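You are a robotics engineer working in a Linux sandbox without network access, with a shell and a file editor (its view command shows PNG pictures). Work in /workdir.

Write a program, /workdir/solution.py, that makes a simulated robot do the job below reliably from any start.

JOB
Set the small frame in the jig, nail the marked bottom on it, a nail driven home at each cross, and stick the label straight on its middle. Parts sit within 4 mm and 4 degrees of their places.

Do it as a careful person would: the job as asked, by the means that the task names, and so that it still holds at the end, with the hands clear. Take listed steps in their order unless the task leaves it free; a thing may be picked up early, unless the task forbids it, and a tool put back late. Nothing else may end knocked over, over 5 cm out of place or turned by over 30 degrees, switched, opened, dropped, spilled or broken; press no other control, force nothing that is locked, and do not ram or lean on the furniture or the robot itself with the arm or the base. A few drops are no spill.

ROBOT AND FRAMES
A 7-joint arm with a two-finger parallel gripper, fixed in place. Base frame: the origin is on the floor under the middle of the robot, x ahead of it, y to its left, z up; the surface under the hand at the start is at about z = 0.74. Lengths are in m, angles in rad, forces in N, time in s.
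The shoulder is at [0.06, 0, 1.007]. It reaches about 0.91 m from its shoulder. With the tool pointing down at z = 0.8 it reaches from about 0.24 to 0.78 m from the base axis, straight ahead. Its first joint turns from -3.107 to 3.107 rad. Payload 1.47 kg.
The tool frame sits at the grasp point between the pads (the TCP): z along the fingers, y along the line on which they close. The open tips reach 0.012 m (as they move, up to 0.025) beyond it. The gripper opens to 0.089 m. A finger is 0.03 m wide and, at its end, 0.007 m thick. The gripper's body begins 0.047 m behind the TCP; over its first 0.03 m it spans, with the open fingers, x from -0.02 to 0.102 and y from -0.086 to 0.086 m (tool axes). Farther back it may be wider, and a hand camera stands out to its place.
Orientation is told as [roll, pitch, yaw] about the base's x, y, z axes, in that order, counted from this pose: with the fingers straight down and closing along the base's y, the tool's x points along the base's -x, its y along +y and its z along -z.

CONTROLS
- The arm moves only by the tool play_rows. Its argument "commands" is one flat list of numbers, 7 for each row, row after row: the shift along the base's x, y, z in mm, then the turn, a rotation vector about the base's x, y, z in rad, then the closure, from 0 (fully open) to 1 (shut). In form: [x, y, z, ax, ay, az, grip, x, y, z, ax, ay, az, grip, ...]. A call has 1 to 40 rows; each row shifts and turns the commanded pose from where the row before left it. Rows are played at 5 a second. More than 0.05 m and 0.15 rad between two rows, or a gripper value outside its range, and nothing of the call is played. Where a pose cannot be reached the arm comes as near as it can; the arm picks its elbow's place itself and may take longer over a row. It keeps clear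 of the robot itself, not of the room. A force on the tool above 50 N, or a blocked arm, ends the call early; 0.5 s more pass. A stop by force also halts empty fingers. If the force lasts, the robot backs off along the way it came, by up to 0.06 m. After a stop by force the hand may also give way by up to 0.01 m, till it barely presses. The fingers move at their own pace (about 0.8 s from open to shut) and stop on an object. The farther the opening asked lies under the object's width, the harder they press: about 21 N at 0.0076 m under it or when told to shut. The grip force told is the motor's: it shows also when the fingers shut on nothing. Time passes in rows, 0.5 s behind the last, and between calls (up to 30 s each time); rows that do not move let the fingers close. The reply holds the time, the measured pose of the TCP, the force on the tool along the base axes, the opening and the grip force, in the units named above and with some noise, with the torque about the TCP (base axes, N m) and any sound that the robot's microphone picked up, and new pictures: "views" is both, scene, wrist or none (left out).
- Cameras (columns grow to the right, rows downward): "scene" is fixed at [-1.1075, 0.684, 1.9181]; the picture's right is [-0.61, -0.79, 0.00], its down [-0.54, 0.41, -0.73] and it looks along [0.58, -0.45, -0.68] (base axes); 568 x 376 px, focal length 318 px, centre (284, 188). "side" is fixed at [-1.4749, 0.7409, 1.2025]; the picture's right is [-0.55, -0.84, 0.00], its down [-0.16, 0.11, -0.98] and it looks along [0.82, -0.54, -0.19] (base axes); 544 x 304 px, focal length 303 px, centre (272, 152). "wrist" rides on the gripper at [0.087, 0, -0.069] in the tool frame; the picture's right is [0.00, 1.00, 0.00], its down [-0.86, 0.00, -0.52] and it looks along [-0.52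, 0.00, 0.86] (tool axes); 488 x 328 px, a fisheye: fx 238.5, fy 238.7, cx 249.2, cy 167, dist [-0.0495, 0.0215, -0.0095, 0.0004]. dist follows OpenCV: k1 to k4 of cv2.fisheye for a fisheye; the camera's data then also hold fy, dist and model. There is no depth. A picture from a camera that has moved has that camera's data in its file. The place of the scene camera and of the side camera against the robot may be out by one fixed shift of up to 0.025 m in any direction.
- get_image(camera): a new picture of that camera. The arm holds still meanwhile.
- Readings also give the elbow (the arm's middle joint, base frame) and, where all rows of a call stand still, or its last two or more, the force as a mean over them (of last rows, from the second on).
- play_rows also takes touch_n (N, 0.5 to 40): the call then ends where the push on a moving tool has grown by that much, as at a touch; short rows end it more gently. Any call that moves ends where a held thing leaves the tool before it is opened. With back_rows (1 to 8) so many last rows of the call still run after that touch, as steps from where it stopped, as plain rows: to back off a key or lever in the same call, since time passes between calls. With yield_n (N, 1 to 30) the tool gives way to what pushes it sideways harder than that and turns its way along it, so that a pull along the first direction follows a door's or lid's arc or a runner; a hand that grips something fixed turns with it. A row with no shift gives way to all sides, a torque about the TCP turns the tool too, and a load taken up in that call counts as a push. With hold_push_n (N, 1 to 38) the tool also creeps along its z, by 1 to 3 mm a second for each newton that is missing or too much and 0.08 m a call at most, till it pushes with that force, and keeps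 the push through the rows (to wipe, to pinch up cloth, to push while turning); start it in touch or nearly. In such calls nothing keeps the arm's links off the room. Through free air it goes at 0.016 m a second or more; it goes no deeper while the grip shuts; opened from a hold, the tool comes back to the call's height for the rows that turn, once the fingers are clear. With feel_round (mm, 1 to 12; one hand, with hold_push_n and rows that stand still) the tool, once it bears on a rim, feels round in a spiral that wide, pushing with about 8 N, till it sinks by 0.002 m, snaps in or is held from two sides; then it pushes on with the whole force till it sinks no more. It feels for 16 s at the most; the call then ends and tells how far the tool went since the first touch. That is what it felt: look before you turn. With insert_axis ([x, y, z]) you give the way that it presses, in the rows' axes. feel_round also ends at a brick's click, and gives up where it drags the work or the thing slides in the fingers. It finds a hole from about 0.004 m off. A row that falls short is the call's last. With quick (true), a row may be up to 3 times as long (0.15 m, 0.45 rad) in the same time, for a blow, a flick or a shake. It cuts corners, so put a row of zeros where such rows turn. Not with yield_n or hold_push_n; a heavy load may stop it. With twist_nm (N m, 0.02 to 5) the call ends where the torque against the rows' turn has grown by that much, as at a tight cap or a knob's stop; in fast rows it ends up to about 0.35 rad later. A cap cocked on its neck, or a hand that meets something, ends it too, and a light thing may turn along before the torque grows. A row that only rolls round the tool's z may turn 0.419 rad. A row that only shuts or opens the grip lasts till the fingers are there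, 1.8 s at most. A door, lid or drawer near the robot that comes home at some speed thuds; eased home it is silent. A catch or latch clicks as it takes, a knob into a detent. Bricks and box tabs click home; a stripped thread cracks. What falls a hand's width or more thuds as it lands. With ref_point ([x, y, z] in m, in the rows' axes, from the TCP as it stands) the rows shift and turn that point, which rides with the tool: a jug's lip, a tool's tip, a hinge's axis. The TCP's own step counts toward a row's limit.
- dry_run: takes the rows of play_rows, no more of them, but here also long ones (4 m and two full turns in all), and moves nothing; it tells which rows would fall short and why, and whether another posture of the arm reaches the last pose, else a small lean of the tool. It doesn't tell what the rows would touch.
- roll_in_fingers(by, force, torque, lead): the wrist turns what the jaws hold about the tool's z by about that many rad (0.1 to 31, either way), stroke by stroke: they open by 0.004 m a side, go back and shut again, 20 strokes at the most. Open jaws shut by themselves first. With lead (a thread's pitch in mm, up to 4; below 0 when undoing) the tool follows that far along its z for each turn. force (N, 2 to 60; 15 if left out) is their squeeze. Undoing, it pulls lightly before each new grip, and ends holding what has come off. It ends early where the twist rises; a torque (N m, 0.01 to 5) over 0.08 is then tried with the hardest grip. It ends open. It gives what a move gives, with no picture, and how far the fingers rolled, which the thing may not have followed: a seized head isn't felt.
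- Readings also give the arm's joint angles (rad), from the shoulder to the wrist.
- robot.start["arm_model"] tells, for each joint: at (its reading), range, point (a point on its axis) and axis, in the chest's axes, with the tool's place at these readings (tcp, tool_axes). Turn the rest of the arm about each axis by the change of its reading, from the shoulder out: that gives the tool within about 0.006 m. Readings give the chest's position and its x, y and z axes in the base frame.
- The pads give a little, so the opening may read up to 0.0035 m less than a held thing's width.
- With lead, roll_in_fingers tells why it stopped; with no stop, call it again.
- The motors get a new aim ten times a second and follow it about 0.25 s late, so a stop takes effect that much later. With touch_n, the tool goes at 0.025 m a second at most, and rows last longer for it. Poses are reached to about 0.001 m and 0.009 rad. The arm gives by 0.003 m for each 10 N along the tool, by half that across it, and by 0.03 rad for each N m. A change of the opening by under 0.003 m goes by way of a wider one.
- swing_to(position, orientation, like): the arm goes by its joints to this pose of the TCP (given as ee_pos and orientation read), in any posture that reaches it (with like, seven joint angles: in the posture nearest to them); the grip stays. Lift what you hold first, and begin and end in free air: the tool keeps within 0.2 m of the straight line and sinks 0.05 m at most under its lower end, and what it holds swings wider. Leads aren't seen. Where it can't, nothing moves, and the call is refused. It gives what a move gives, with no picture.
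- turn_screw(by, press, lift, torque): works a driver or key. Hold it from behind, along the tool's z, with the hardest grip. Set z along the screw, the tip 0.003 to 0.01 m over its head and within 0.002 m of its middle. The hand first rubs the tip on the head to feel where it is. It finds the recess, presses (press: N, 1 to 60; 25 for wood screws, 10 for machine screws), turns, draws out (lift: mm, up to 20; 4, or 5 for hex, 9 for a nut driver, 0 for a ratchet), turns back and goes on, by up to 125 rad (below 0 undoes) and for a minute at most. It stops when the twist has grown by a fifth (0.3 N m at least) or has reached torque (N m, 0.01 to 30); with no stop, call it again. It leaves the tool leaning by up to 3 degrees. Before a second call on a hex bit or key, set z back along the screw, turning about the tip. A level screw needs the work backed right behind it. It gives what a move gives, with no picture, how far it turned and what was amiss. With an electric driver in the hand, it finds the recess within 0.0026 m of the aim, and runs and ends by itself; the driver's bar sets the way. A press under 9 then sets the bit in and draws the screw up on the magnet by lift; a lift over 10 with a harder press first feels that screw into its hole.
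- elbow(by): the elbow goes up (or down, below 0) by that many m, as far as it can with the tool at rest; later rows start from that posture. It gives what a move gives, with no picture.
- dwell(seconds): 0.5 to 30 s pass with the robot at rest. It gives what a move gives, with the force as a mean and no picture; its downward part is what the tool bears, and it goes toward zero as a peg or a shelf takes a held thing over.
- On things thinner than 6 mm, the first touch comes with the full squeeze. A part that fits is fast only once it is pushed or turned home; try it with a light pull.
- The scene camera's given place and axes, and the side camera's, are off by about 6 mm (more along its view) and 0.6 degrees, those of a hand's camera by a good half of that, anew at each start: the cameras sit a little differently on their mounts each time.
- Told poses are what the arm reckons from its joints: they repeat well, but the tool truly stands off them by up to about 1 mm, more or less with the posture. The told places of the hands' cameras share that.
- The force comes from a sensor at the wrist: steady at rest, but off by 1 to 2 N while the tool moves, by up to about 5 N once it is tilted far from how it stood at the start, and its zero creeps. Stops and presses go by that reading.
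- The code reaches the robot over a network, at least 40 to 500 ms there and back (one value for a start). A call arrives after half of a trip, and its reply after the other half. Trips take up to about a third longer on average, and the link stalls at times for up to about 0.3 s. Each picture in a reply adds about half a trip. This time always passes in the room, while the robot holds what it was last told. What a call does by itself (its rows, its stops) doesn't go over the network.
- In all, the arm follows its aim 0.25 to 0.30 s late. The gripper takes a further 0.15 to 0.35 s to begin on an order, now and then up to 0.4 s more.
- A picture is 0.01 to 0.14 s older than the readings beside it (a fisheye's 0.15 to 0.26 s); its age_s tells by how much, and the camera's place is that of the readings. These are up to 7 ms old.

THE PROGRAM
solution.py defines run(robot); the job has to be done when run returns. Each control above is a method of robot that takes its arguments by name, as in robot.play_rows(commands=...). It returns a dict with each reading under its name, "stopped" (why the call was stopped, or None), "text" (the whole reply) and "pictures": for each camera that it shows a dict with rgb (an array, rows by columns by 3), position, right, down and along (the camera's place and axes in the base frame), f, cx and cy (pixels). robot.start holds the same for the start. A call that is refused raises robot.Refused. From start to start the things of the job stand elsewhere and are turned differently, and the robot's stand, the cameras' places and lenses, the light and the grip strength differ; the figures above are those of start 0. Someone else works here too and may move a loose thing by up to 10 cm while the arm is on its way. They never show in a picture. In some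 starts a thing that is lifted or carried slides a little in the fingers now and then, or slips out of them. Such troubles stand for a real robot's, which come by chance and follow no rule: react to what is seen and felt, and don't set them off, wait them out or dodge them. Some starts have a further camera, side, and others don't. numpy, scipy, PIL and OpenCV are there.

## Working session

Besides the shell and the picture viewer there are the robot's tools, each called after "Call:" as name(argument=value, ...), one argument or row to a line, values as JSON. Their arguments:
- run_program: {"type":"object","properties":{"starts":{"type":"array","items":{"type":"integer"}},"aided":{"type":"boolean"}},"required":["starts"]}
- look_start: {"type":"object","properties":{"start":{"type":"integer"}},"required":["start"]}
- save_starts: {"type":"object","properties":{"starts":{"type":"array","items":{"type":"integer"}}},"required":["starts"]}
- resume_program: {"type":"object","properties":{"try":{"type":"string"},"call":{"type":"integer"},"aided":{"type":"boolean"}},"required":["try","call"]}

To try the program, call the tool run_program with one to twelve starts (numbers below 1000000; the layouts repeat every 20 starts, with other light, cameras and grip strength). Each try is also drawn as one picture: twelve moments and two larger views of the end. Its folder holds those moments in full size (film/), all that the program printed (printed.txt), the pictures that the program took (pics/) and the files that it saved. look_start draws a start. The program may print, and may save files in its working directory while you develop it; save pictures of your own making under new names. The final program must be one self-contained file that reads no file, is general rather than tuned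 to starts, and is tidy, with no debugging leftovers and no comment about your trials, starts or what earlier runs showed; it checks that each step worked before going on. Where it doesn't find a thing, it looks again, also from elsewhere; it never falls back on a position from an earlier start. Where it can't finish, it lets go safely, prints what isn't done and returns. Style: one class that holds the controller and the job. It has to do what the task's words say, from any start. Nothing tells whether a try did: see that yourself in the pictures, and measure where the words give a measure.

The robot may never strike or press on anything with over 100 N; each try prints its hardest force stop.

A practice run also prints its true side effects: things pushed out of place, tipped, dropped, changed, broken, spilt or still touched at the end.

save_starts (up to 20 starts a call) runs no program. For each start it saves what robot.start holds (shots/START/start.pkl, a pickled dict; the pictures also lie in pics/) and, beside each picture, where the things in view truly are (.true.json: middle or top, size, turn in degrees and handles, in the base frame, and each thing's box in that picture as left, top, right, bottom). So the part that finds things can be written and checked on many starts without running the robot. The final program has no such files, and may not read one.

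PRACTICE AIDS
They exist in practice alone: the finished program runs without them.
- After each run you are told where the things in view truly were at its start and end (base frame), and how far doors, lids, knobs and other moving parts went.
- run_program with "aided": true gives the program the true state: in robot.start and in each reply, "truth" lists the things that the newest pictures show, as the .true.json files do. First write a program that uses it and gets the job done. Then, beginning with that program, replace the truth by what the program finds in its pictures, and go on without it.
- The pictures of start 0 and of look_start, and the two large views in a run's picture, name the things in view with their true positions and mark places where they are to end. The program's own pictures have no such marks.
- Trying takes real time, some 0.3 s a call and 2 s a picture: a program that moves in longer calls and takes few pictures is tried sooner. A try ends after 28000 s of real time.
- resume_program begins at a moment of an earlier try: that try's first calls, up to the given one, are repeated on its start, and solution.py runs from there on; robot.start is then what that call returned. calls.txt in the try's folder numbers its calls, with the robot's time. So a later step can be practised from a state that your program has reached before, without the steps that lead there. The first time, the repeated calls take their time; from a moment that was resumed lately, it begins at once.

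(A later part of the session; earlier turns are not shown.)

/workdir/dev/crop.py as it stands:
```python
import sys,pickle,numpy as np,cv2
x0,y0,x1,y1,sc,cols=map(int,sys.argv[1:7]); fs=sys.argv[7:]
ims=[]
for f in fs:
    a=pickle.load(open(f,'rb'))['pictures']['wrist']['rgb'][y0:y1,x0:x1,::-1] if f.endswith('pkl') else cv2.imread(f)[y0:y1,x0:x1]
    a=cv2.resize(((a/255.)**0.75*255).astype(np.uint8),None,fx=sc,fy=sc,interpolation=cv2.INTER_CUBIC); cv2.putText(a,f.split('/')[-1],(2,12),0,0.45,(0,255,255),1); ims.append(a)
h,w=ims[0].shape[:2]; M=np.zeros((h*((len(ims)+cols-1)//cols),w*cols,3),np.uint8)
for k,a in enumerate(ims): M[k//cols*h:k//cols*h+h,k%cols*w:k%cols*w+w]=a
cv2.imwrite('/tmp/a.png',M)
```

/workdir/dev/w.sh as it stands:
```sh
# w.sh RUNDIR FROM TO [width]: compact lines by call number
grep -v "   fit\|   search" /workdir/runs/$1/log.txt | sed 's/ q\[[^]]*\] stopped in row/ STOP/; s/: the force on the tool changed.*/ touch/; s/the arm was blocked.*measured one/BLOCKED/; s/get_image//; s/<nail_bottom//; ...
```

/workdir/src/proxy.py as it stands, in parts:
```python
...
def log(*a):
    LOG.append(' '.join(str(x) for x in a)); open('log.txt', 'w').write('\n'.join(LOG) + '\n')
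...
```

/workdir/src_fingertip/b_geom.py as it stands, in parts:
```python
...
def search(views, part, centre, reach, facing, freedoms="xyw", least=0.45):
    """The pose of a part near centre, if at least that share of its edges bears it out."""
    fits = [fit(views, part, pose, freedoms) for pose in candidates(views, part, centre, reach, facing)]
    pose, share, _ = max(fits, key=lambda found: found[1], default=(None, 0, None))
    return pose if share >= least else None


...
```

```bash
cd /workdir; for d in runs/091*; do echo "== $d $(grep 'RES   proud\|TROUBLE' $d/log.txt | sed 's/RES *//; s/proud //; s/ sunk /\//; s/ steps /\//' | tr '\n' ' ') dh-false: $(grep -c 'RES drive_home.*False' $d/log.txt)"; done; bash dev/w.sh 091_start260 36 70 130
```

```text
== runs/091_start0 0.3/27.8/12 1.1/21.3/34 0.8/21.7/40 0.5/21.5/30 0.9/20.9/29  dh-false: 0
== runs/091_start1 1.3/21.5/48 1.4/21.2/43 0.9/21.9/31 0.7/22.7/34  dh-false: 0
== runs/091_start11 1.4/21.2/32 1.6/20.6/32 1.5/23.4/33 1.6/20.8/32  dh-false: 1
== runs/091_start12 TROUBLE the arm does not reach where it has to go 1.3/20.9/30 1.1/22.2/32  dh-false: 1
== runs/091_start2 0.5/21.8/33 0.5/22.2/30 0.3/19.7/32  dh-false: 1
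== runs/091_start260 TROUBLE Trouble('the frame was not found')  dh-false: 0
== runs/091_start3 0.5/20.3/35 0.8/22.9/30 0.6/21.6/34 0.3/22.9/30 0.6/19.6/30 0.3/22.9/31  dh-false: 0
== runs/091_start4 1.3/23.0/35 1.3/21.2/40 1.2/22.5/40 1.2/19.8/30 1.2/23.1/31 1.1/20.1/31  dh-false: 0
== runs/091_start5 1.0/19.4/44 0.7/19.6/30 0.7/19.7/29  dh-false: 3
== runs/091_start6 0.9/21.1/32 0.7/21.6/32 1.1/22.0/25 0.6/20.1/32 0.5/23.3/33  dh-false: 0
== runs/091_start7 0.5/21.3/46 0.8/20.4/40 0.6/20.8/37 0.2/19.7/28 0.3/20.7/29 TROUBLE TimeUp()  dh-false: 0
== runs/091_start8 -1.8/23.1/33 -1.6/21.4/32 -1.2/20.1/32 -1.4/23.2/13 -0.8/20.2/31  dh-false: 1
36 take_frame<set_frame t60 T(-321.9,-156.3,860.8) F(0.1,0.1,-1.9) w12.1 g20
37 take_frame<set_frame t64 T(-51.9,-75.4,865.4) F(1.5,0.8,0.9) w0.0 g17 STOP 14: the held thing left the tool; the commanded pose
38 set_frame t65 T(-53.5,-75.2,865.4) F(-0.0,0.2,-0.0) w30.0 g0
39 set_frame t66 T(-53.4,-75.3,865.4) F(-0.1,0.1,-0.1) w30.0 g0
40 set_frame t67 T(-53.2,-75.6,935.4) F(-0.2,0.5,-0.6) w30.0 g0
41 set_frame t68 T(-53.1,-75.7,935.7) F(-0.1,0.2,-0.1) w0.0 g17
42 set_frame t69 T(-53.1,-75.8,935.7) F(-0.1,0.2,-0.0) w0.0 g16
43 locate<set_frame t75 T(-282.9,-196.3,912.5) F(-0.6,0.2,0.2) w0.0 g16
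44 locate<set_frame   | frame(-137.5,-55.4,799.0) y-5 t28 | bottom(-299.4,59.9,788.0) y-0 t0 | label(320.0,148.7,816.0) y18 t0
45 locate<set_frame t77 T(-211.8,-118.5,912.4) F(0.1,0.4,0.1) w0.0 g17
46 locate<set_frame   | frame(-137.5,-55.4,799.0) y-5 t28 | bottom(-299.4,59.9,788.0) y-0 t0 | label(320.0,148.7,816.0) y18 t0
47 survey<locate t81 T(286.5,-26.9,1052.9) F(0.3,0.2,-0.0) w0.0 g16
48 survey<locate   | frame(-137.5,-55.4,799.0) y-5 t28 | bottom(-299.4,59.9,788.0) y-0 t0 | label(320.0,148.7,816.0) y18 t0
49 survey<locate t84 T(5.4,-47.8,1057.9) F(-0.4,0.1,-0.2) w0.0 g16
50 survey<locate   | frame(-137.5,-55.4,799.0) y-5 t28 | bottom(-299.4,59.9,788.0) y-0 t0 | label(320.0,148.7,816.0) y18 t0
51 survey<locate t87 T(-206.4,-138.6,1039.3) F(-0.5,0.1,0.1) w0.0 g16
52 survey<locate   | frame(-137.5,-55.4,799.0) y-5 t28 | bottom(-299.4,59.9,788.0) y-0 t0 | label(320.0,148.7,816.0) y18 t0
53 survey<locate t92 T(287.0,-25.7,1052.6) F(0.5,0.2,-0.1) w0.0 g16
54 survey<locate   | frame(-137.5,-55.4,799.0) y-5 t28 | bottom(-299.4,59.9,788.0) y-0 t0 | label(320.0,148.7,816.0) y18 t0
55 survey<locate t95 T(4.6,-48.2,1057.6) F(-0.3,0.1,-0.0) w0.0 g17
56 survey<locate   | frame(-137.5,-55.4,799.0) y-5 t28 | bottom(-299.4,59.9,788.0) y-0 t0 | label(320.0,148.7,816.0) y18 t0
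57 survey<locate t98 T(-206.8,-138.2,1039.3) F(-0.3,0.1,-0.0) w0.0 g17
58 survey<locate   | frame(-137.5,-55.4,799.0) y-5 t28 | bottom(-299.4,59.9,788.0) y-0 t0 | label(320.0,148.7,816.0) y18 t0
```

```bash
cd /workdir; cat > dev/tilt.py <<'E'
import re,sys,glob,numpy as np
for d in sorted(glob.glob(f'/workdir/runs/{sys.argv[1]}*')):
    L=open(d+'/log.txt').read().split('\n'); out=[]; cur=[]; B=np.zeros(2)
    for m in L:
        b=re.search(r'bottom\(([^)]*)\)',m)
        if b and not out and not cur: B=np.array([float(x) for x in b.group(1).split(',')])[:2]
        if 'drive_home' in m and ' T(' in m and not m.startswith('RES'):
            T=np.array([float(x) for x in re.search(r'T\(([^)]*)\)',m).group(1).split(',')])
            ns=[(np.array([float(x) for x in a.split(',')]),t,z) for a,t,z in re.findall(r' n\(([^)]*)\)t(\d+)z([\d.]+)',m)]
            if ns:
                n,t,z=min(ns,key=lambda q:np.abs(q[0]-T)[:2].sum()); c=np.array([round(T[0]/82)*82,np.sign(T[1])*54.5])+B
                cur.append((n[:2]-c,t,round(804-float(z)*1e3)))
        if m.startswith('RES drive_home') and cur:
            out.append(f"({cur[0][0][0]:.0f},{cur[0][0][1]:.0f})t{cur[0][1]}d{cur[0][2]}>({cur[-1][0][0]:.0f},{cur[-1][0][1]:.0f})t{cur[-1][1]}d{cur[-1][2]}"); cur=[]
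    print(d[-3:],B,' '.join(out))
E
python3 dev/tilt.py 091; grep -n "variant" runs/091_start0/log.txt | sed -n 5,6p; n=$(grep -n "variant" runs/091_start0/log.txt | sed -n 5p | cut -d: -f1); sed -n "$n,$((n+14))p" runs/091_start0/log.txt | cut -c1-170; python3 dev/crop.py 60 20 430 260 2 3 $(for s in 3 4 6 0 1 8; do ls runs/091_start$s/pics/*wrist.png | tail -1; done)
```

```text
rt0 [ 1.2 -1.2] 
rt1 [0.2 1.4] (0,-1)t4d4>(0,-1)t4d4 (-0,-2)t5d4>(-0,-2)t5d4
t11 [0.  0.9] (0,-1)t4d4>(0,-1)t4d4 (1,-3)t4d2>(1,-3)t4d2
t12 [2.1 0.4] (-11,8)t92d2>(-11,8)t92d2
rt2 [0.1 1.5] (-1,-1)t6d4>(-1,-1)t6d4
260 [-299.4   59.9] 
rt3 [0.6 1.3] (-1,-1)t5d6>(-1,-1)t5d6
rt4 [1.1 1.4] (0,-1)t4d3>(-1,-0)t4d3
rt5 [ 1.8 -0.5] 
rt6 [-1.   1.1] (0,-1)t5d4>(0,-1)t5d4
rt7 [0.1 1.2] (0,-1)t4d4>(0,-1)t4d4
rt8 [-1.6  2.8] (1,-2)t4d3>(1,-2)t4d3
365:RES variant 0 13
375:RES variant 1 16
RES variant 0 13
305 take_nail t512 T(-93.1,-98.9,873.4) F(0.1,-0.3,0.1) w12.0 g0
306 take_nail t514 T(-93.1,-98.9,873.4) F(0.1,-0.2,0.1) w12.0 g0
307 take_nail t517 T(248.2,-45.5,841.5) F(0.2,-0.2,-0.0) w12.0 g0
308 still_lies<take_nail get_image  | frame(-0.2,1.6,775.0) y-0 t0 | bottom(1.9,2.3,801.0) y-0 t0 | label(320.1,149.4,816.0) y18 t0
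   fit nail block (245.5,-24.7,770.6) y-0.1 t0.0 share 0.86 
309 take_nail t519 T(248.1,-45.1,801.8) F(0.2,-0.1,0.0) w12.0 g0
310 take_nail t521 T(248.0,-45.1,801.9) F(0.3,-0.4,0.2) w3.2 g18
311 take_nail t522 T(248.0,-45.1,801.9) F(0.3,-0.4,0.1) w3.2 g17
312 take_nail t523 T(248.2,-45.1,817.0) F(0.1,-0.6,0.2) w0.0 g16
RES variant 1 16
313 take_nail t525 T(248.3,-45.1,817.3) F(0.1,-0.3,0.1) w12.0 g0
314 take_nail t526 T(248.3,-45.1,817.3) F(0.1,-0.4,0.1) w12.0 g0
315 take_nail t528 T(289.9,-45.2,841.2) F(0.2,-0.1,0.0) w12.0 g0
316 still_lies<take_nail get_image  | frame(-0.2,1.6,775.0) y-0 t0 | bottom(1.9,2.3,801.0) y-0 t0 | label(320.1,149.4,816.0) y18 t0
```

View /tmp/a.png

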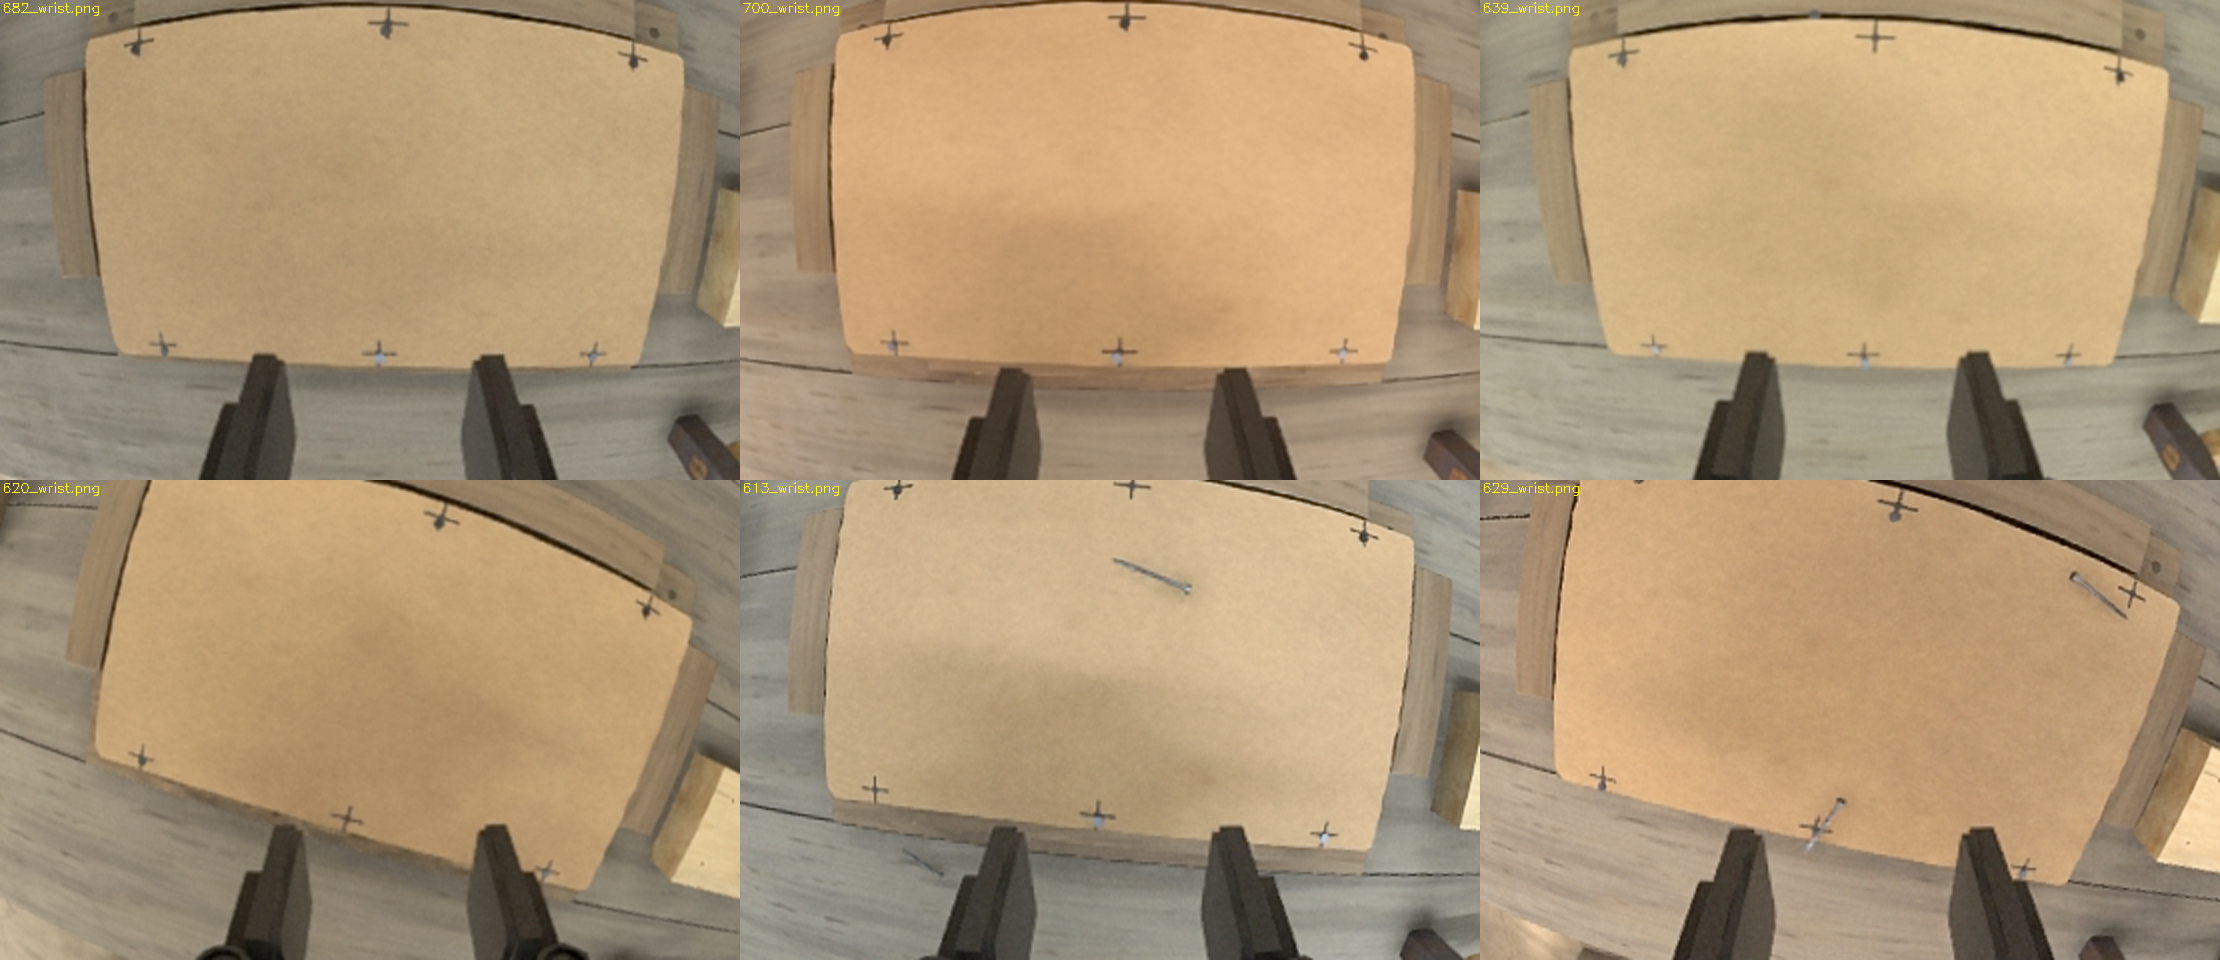

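```bash
cd /workdir; for d in runs/0[5-9]*; do s=${d##*start}; g=$(grep -o " w0.0 g[0-9]*" $d/log.txt 2>/dev/null | sed 's/.*g//' | sort -n | awk '{a[NR]=$1} END{print a[int(NR*0.7)+1]}'); [ -n "$g" ] && echo "$s:$g"; done | sort -n | uniq | tr '\n' ' '; echo; grep -l "left the tool" runs/*/log.txt | wc -l; grep -h "left the tool" runs/0[6-9]*/log.txt | awk '{print $2}' | sort | uniq -c;  grep "left the tool" runs/0[6-9]*/log.txt | sed 's/runs.//; s/.log.txt//' | awk '{print $1,$2,$4}' | tr '\n' ';' | cut -c1-2500
```

```text
0:17 1:22 1:23 2:23 3:20 4:23 5:19 5:20 6:22 6:23 7:23 8:23 9:20 9:22 9:23 11:22 11:23 12:22 12:23 260:16 260:17 
20
      2 find_label<stick_label
      1 lift_by_head<g
      2 locate<find_label
      1 show
      2 start_nail
      2 start_nail<nail_bottom
      1 t102
      1 t115
      1 t131
      1 t153
      1 t210
      1 t239
      1 t286
      1 t366
      1 t382
      1 t87
      2 take_frame<set_frame
060_start260:7 t87 F(0.1,0.2,0.0);060_start260:17 t102 F(0.1,-0.1,0.6);060_start260:27 t115 F(0.3,0.1,-0.3);060_start260:38 t131 F(0.2,-0.2,0.2);067_start260:117 t239 F(-0.3,0.6,-1.0);069_start260:29 show T(0.2,-41.2,853.4);069_start260:59 t153 F(0.2,0.4,0.2);070_start11:39 take_frame<set_frame T(-130.2,-107.2,867.6);076_start260:8 t210 F(-2.7,-1.6,-1.2);078_start260:138 t382 F(-5.2,-2.3,0.3);082_start11:16 t286 F(-0.4,-1.1,0.3);083_start5:69 t366 F(-0.1,0.1,0.3);084_start260:522 lift_by_head<g T(-104.1,-13.3,829.1);089_start0:2141 start_nail<nail_bottom T(43.6,15.2,860.7);089_start11:252 find_label<stick_label T(-57.9,-5.0,1040.4);089_start260:129 start_nail<nail_bottom T(-79.2,54.1,855.1);089_start3:245 find_label<stick_label T(-60.3,-91.5,1037.6);089_start5:245 locate<find_label T(219.9,9.2,950.5);089_start8:249 locate<find_label T(309.7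,6.0,951.2);090_start11:29 start_nail T(-80.9,54.0,857.4);091_start11:227 start_nail T(83.8,54.2,854.1);091_start260:37 take_frame<set_frame T(-51.9,-75.4,865.4);
```

```bash
cd /workdir; grep -A1 -h "still_lies<peel" runs/08[5-9]*/log.txt | grep -v "^--" | sed 's/.*| label/true/; s/still_lies.*//' | paste - - | cut -c1-150; echo; grep -h -A1 "still_lies<" runs/09*/log.txt runs/089*/log.txt | grep "   fit" | awk '{n=$2; s=$(NF); print n, s}' | sort | awk '{a[$1]=a[$1]" "$2} END{for(k in a) print k, substr(a[k],1,120)}'; grep -h "RES p\(eel\|ress\)_label\|RES lay_l" runs/089*/log.txt | cut -c1-120
```

```text
true(253.0,151.2,816.0) y-27 t0	   fit label (250.5,150.7,818.0) y-27.4 t0.0 share 0.99 
true(320.2,149.4,816.0) y18 t0	   fit label (321.5,148.2,817.8) y17.6 t0.0 share 1.00 
true(325.4,159.8,816.0) y22 t0	   fit label (322.2,163.4,810.4) y22.0 t0.0 share 0.99 
true(325.4,159.8,816.0) y22 t0	   fit label (326.3,159.3,816.7) y21.9 t0.0 share 1.00 
true(295.0,120.9,816.0) y-27 t0	   fit label (299.0,123.4,811.5) y-27.8 t0.0 share 0.98 
true(295.0,120.9,816.0) y-27 t0	   fit label (294.4,119.9,817.9) y-27.8 t0.0 share 1.00 
true(253.0,151.1,816.0) y-27 t0	   fit label (250.3,150.4,817.9) y-27.5 t0.0 share 1.00 
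true(306.6,127.5,816.0) y13 t0	   fit label (309.2,127.0,818.9) y13.4 t0.0 share 1.00 
true(320.2,148.4,816.0) y18 t0	   fit label (321.7,147.8,818.2) y17.6 t0.0 share 0.99 
true(332.2,100.7,815.0) y8 t0	   fit label (330.3,105.1,810.7) y7.4 t0.0 share 0.78 
true(332.2,100.7,815.0) y8 t0	   fit label (330.3,104.8,810.9) y7.3 t0.0 share 0.81 
true(332.2,100.7,815.0) y8 t0	   fit label (330.3,105.0,810.8) y7.4 t0.0 share 0.82 
true(332.2,100.7,815.0) y8 t0	   fit label (330.1,104.9,810.7) y7.3 t0.0 share 0.80 
true(273.4,102.5,816.0) y-16 t0	   fit label (274.5,100.6,817.7) y-16.4 t0.0 share 1.00 
true(343.3,100.4,816.0) y14 t0	   fit label (345.7,99.6,818.2) y14.5 t0.0 share 1.00 
true(279.9,141.5,816.0) y5 t0	   fit label (282.2,139.7,817.8) y4.7 t0.0 share 0.99 
true(290.8,88.1,816.0) y-33 t0	   fit label (289.1,88.3,817.8) y-33.1 t0.0 share 1.00 
true(274.6,73.3,815.0) y-11 t0	   fit label (274.7,71.1,816.4) y-10.7 t0.0 share 0.99 

frame  0.29 0.76 0.79 0.80 0.80 0.80 0.82 0.83 0.83 0.83 0.87 0.87 0.88 0.88 0.88 0.88 0.89 0.89 0.89 0.90 0.90 0.90 0.90 0.91
label  0.78 0.80 0.81 0.82 0.98 0.99 0.99 0.99 0.99 1.00 1.00 1.00 1.00 1.00 1.00 1.00 1.00
bottom  0.86 0.89 0.91 0.91 0.91 0.91 0.92 0.93 0.93 0.94 0.95 0.95 0.95 0.96 0.97 0.97 0.98 0.98 0.98 0.98 0.99 0.99 0.99
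nail  0.64 0.65 0.67 0.70 0.71 0.72 0.73 0.73 0.74 0.74 0.79 0.79 0.80 0.82 0.82 0.84 0.84 0.85 0.86 0.86 0.89 0.90 0.91 0.91
RES peel_label -1 t5115 [329.5 120.   57.1] y16.9 t30 [0.84, 0.879] hand [  0.4 -12.4  40.2] 0.0004
RES lay_label None t5133 [ 0.3 -9.9  1.1] y-3.1 t0 [0.804, 0.805] hand [ 1.  -1.5 57.7] 0.0101
RES press_label None t5189 [-0.4 -7.8  1.1] y-3.1 t0 [0.804, 0.805] hand [-0.3  7.6 98.6] 0.0
RES peel_label None t933 [324.7 158.5  13. ] y21.9 t0 [0.815, 0.816] hand [  0.5 -16.3  93.2] 0.026
RES peel_label -1 t997 [334.6 131.7  56. ] y21.9 t34 [0.838, 0.88] hand [ -0.4 -11.   39.5] 0.0004
RES lay_label None t1015 [ -1.5 -26.9  10. ] y-0.1 t82 [0.783, 0.844] hand [-1.7 10.5 43.1] 0.01
RES press_label None t1068 [-2.2  4.9 56. ] y-0.1 t75 [0.825, 0.893] hand [-2.8 -5.2 43.8] 0.0004
RES peel_label None t406 [295.5 120.2  12.6] y-27.0 t0 [0.815, 0.816] hand [ 1.8 15.9 94.2] 0.0259
RES peel_label 1 t466 [282.5  92.2  55.6] y-27.0 t35 [0.838, 0.88] hand [ 0.5  8.8 41.5] 0.0004
RES lay_label None t483 [ -2.6 -12.6  15.6] y1.0 t44 [0.795, 0.842] hand [ 2.   4.6 43.1] 0.0101
RES press_label None t537 [  5.4 -19.6 -13.3] y262.0 t14 [0.778, 0.801] hand [ 34.  -11.3  99.9] 0.0
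RES peel_label 1 t310 [238.6 123.2  55.8] y-26.9 t33 [0.839, 0.88] hand [-0.5 11.  40. ] 0.0004
RES lay_label None t327 [-0.3 -0.1  0.9] y0.1 t0 [0.804, 0.805] hand [ 0.3 10.3 61.9] 0.0101
RES press_label None t385 [-0.3 -0.1  0.9] y0.1 t0 [0.804, 0.805] hand [-0.   0.4 98.6] 0.0
RES peel_label -1 t590 [313.7  95.4  52.6] y13.8 t40 [0.833, 0.878] hand [ 0.8 -8.9 40.9] 0.0004
RES lay_label None t606 [ 2.2 -1.1  2.7] y0.8 t0 [0.804, 0.808] hand [ 1.4 -9.8 61.2] 0.01
RES press_label None t659 [ 2.2 -1.1  0.7] y0.8 t0 [0.804, 0.805] hand [ 2.2  0.9 99.4] 0.0
RES peel_label -1 t866 [328.7 120.9  53.3] y18.0 t34 [0.836, 0.878] hand [ 1.3 -9.7 42.6] 0.0004
RES lay_label None t882 [  2.2 -23.6   8.3] y2.0 t75 [0.783, 0.842] hand [ 1.7  8.4 46.4] 0.0101
RES press_label None t932 [ 4.3  1.1 52.3] y0.0 t84 [0.825, 0.888] hand [ 4.9 -1.8 47. ] 0.0004
RES peel_label None t441 [331.4 102.7  11.8] y8.4 t0 [0.813, 0.816] hand [  0.5 -16.1  93.6] 0.026
RES peel_label None t460 [331.4 102.7  11.8] y8.4 t0 [0.813, 0.816] hand [  0.7 -16.8  93.9] 0.026
RES peel_label None t479 [331.4 102.7  11.8] y8.4 t0 [0.813, 0.816] hand [  0.3 -15.4  93.7] 0.026
RES peel_label None t498 [331.4 102.7  11.8] y8.4 t0 [0.813, 0.816] hand [ -0.2 -15.6  94.4] 0.026
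RES peel_label -1 t1261 [265.1  72.7  54.9] y-17.0 t34 [0.837, 0.879] hand [ -0.2 -11.1  41. ] 0.0003
RES lay_label None t1278 [-0.  -0.4  0.9] y0.0 t0 [0.804, 0.805] hand [ -0.6 -10.3  62.3] 0.0099
RES press_label None t1334 [0.7 0.3 0.9] y0.0 t0 [0.804, 0.805] hand [ 1.  -0.2 99.4] 0.0
RES peel_label -1 t505 [350.5  69.   54.8] y13.9 t34 [0.837, 0.879] hand [  1.5 -10.2  40.7] 0.0004
RES lay_label None t523 [  2.4 -23.8   8.8] y0.9 t75 [0.783, 0.842] hand [ 2.4  8.  44.7] 0.0099
RES press_label None t582 [ 3.9  3.1 55.8] y-0.1 t76 [0.826, 0.892] hand [ 2.6 -4.  44.4] 0.0004
RES peel_label -1 t423 [282.  109.9  54.6] y5.1 t39 [0.836, 0.881] hand [-0.5 -8.5 40.5] 0.0004
RES peel_label 1 t2147 [273.3  63.7  55.3] y-32.7 t34 [0.838, 0.879] hand [ 0.7 10.9 40.4] 0.0005
RES lay_label None t2165 [-0.1 -0.5  1.3] y0.3 t0 [0.804, 0.805] hand [ 0.7  9.6 61.8] 0.01
RES press_label None t2230 [-0.8  0.2  0.3] y0.3 t0 [0.804, 0.805] hand [-0.3 -0.2 99.9] 0.0
RES peel_label -1 t454 [269.7  40.2  54.7] y-11.4 t39 [0.835, 0.88] hand [ 0.1 -9.7 40.8] 0.0003
RES lay_label None t470 [  0.3 -24.9   9.7] y-0.4 t79 [0.784, 0.843] hand [ 0.8  9.2 43.9] 0.0101
RES press_label None t524 [ 4.5  3.  54.7] y-0.4 t85 [0.822, 0.894] hand [ 4.7 -3.2 45.6] 0.0003
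```

```bash
cd /workdir; for s in 1 7 12; do grep " drive_home" runs/091_start$s/log.txt | grep -v RES | sed -n 1,52p | sed 's/.*T([^,]*,[^,]*,\([^)]*\)) F(\([^,]*\),\([^,]*\),\([^)]*\)).*/\1:\4/' | tr '\n' ' '; echo; echo; done; grep -h "drive_home" runs/091*/log.txt | grep -v RES | sed -n 's/.* F([^,]*,[^,]*,\([^)]*\)).*/\1/p' | sort -n | tail -5 | tr '\n' ' '
```

```text
874.6:3.3 874.4:8.9 874.2:14.6 872.4:17.8 872.2:23.8 870.2:29.1 868.3:30.9 866.1:34.7 864.0:37.8 862.9:40.7 862.8:2.0 862.6:8.4 862.5:14.0 862.2:20.1 861.9:25.8 861.7:30.2 861.3:35.5 860.8:41.7 860.3:41.8 860.0:42.2 859.9:0.7 859.8:6.9 859.6:12.5 859.4:17.6 859.1:23.9 858.8:29.0 858.3:34.5 858.1:39.4 858.0:43.2 857.9:0.6 857.8:5.5 857.6:10.9 857.1:16.4 856.8:23.1 856.3:28.9 855.9:33.3 855.4:39.4 855.3:42.5 855.2:0.0 855.1:6.7 854.9:12.8 854.7:17.5 854.5:23.9 854.2:29.1 853.7:34.2 853.2:39.5 853.4:43.0 853.4:0.2 853.3:4.8 873.9:-3.8 874.4:3.2 874.2:8.9 

875.0:3.0 874.7:9.0 874.4:14.8 873.6:18.7 873.3:25.0 870.5:27.5 868.8:31.3 867.1:34.3 865.0:38.2 863.6:40.1 863.4:3.1 863.3:8.1 863.1:13.9 863.0:19.5 862.6:25.6 862.2:31.1 861.7:36.3 861.0:42.1 860.8:42.4 860.7:2.3 860.5:7.9 860.3:13.7 860.1:19.4 859.9:24.7 859.5:30.6 858.8:34.8 858.3:41.1 857.7:41.6 857.5:42.9 857.4:2.3 857.3:7.6 857.0:13.2 856.8:18.8 856.4:24.7 856.0:29.8 855.5:35.0 854.9:40.7 854.6:41.9 854.6:3.3 854.4:8.3 854.3:14.7 854.2:20.0 854.1:25.8 854.0:32.3 853.9:38.9 853.9:41.9 853.9:43.3 874.2:-3.9 874.4:3.4 874.2:9.2 874.0:13.9 873.3:19.2 

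873.7:4.0 873.5:9.2 873.1:15.8 872.7:20.6 872.5:26.8 869.3:30.7 868.0:32.6 865.6:35.6 863.6:38.7 862.3:41.8 861.6:42.2 861.1:42.9 860.7:42.2 860.2:42.8 859.7:43.1 859.2:43.0 858.5:43.3 858.1:42.6 857.7:42.9 857.2:43.0 856.6:43.0 856.1:42.8 855.6:44.4 855.2:42.9 854.7:42.3 854.2:42.9 853.5:42.8 853.1:43.0 853.0:44.9 853.0:43.5 853.0:43.4 873.1:-3.1 874.6:3.0 874.4:9.3 874.1:14.9 872.7:18.3 872.4:24.1 872.1:30.6 868.6:30.9 866.4:34.1 864.7:37.3 862.9:40.3 861.8:42.3 861.3:41.9 860.7:43.5 860.2:42.7 859.8:42.2 859.4:42.2 858.6:43.6 858.2:42.5 857.8:42.2 857.3:43.7 

44.9 44.9 45.0 45.1 45.8 
```

```bash
cd /workdir; grep " drive_home" runs/091_start1/log.txt | grep -v RES | sed -n 8,24p | cut -c1-150; n=$(grep " drive_home" runs/091_start1/log.txt | grep -v RES | sed -n 11p | cut -d' ' -f1); grep -c . runs/091_start1/calls.txt; sed -n "$((n-1)),$((n+2))p" runs/091_start1/calls.txt | cut -c1-400; head -c 600 runs/091_start1/printed.txt
```

```text
382 drive_home<drive_nails t593 T(-82.3,54.6,866.1) F(0.2,1.3,34.7) w22.8 g28 e27.5
383 drive_home<drive_nails t594 T(-82.3,54.0,864.0) F(0.3,1.6,37.8) w22.8 g28 e30.4
384 drive_home<drive_nails t596 T(-82.1,54.9,862.9) F(0.1,1.5,40.7) w22.8 g28 e34.4 q[ 1.34  0.82 -0.52  1.24  0.41  1.19  1.59] stopped in row 3: the
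385 drive_home<drive_nails t598 T(-82.1,54.6,862.8) F(0.8,-0.7,2.0) w22.8 g28 e-0.1
386 drive_home<drive_nails t599 T(-82.2,54.5,862.6) F(0.7,0.4,8.4) w22.8 g28 e1.3
387 drive_home<drive_nails t600 T(-82.1,54.8,862.5) F(1.0,-0.2,14.0) w22.8 g28 e6.5
388 drive_home<drive_nails t602 T(-82.4,54.4,862.2) F(0.7,0.1,20.1) w22.8 g28 e11.4
389 drive_home<drive_nails t603 T(-82.4,54.3,861.9) F(0.9,-0.8,25.8) w22.8 g28 e16.3
390 drive_home<drive_nails t604 T(-82.5,54.3,861.7) F(0.7,0.3,30.2) w22.8 g28 e21.3
391 drive_home<drive_nails t605 T(-82.7,54.3,861.3) F(0.5,0.6,35.5) w22.8 g28 e26.2
392 drive_home<drive_nails t607 T(-82.4,54.3,860.8) F(0.8,-0.2,41.7) w22.8 g28 e30.8
393 drive_home<drive_nails t608 T(-82.4,54.2,860.3) F(0.7,-0.1,41.8) w22.8 g28 e35.5
394 drive_home<drive_nails t610 T(-82.7,54.6,860.0) F(0.4,1.1,42.2) w22.8 g28 e36.2 q[ 1.33  0.82 -0.51  1.24  0.4   1.19  1.59] stopped in row 3: the
395 drive_home<drive_nails t611 T(-82.7,54.7,859.9) F(1.9,-1.7,0.7) w22.8 g28 e-0.1
396 drive_home<drive_nails t612 T(-83.1,54.8,859.8) F(1.6,-1.4,6.9) w22.8 g28 e0.4
397 drive_home<drive_nails t614 T(-82.8,54.6,859.6) F(0.7,-1.3,12.5) w22.8 g29 e5.5
398 drive_home<drive_nails t615 T(-82.7,54.5,859.4) F(1.2,0.3,17.6) w22.8 g28 e10.7
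560
384 596.3 s play_rows
385 597.6 s play_rows
386 598.9 s play_rows
387 600.2 s play_rows
```

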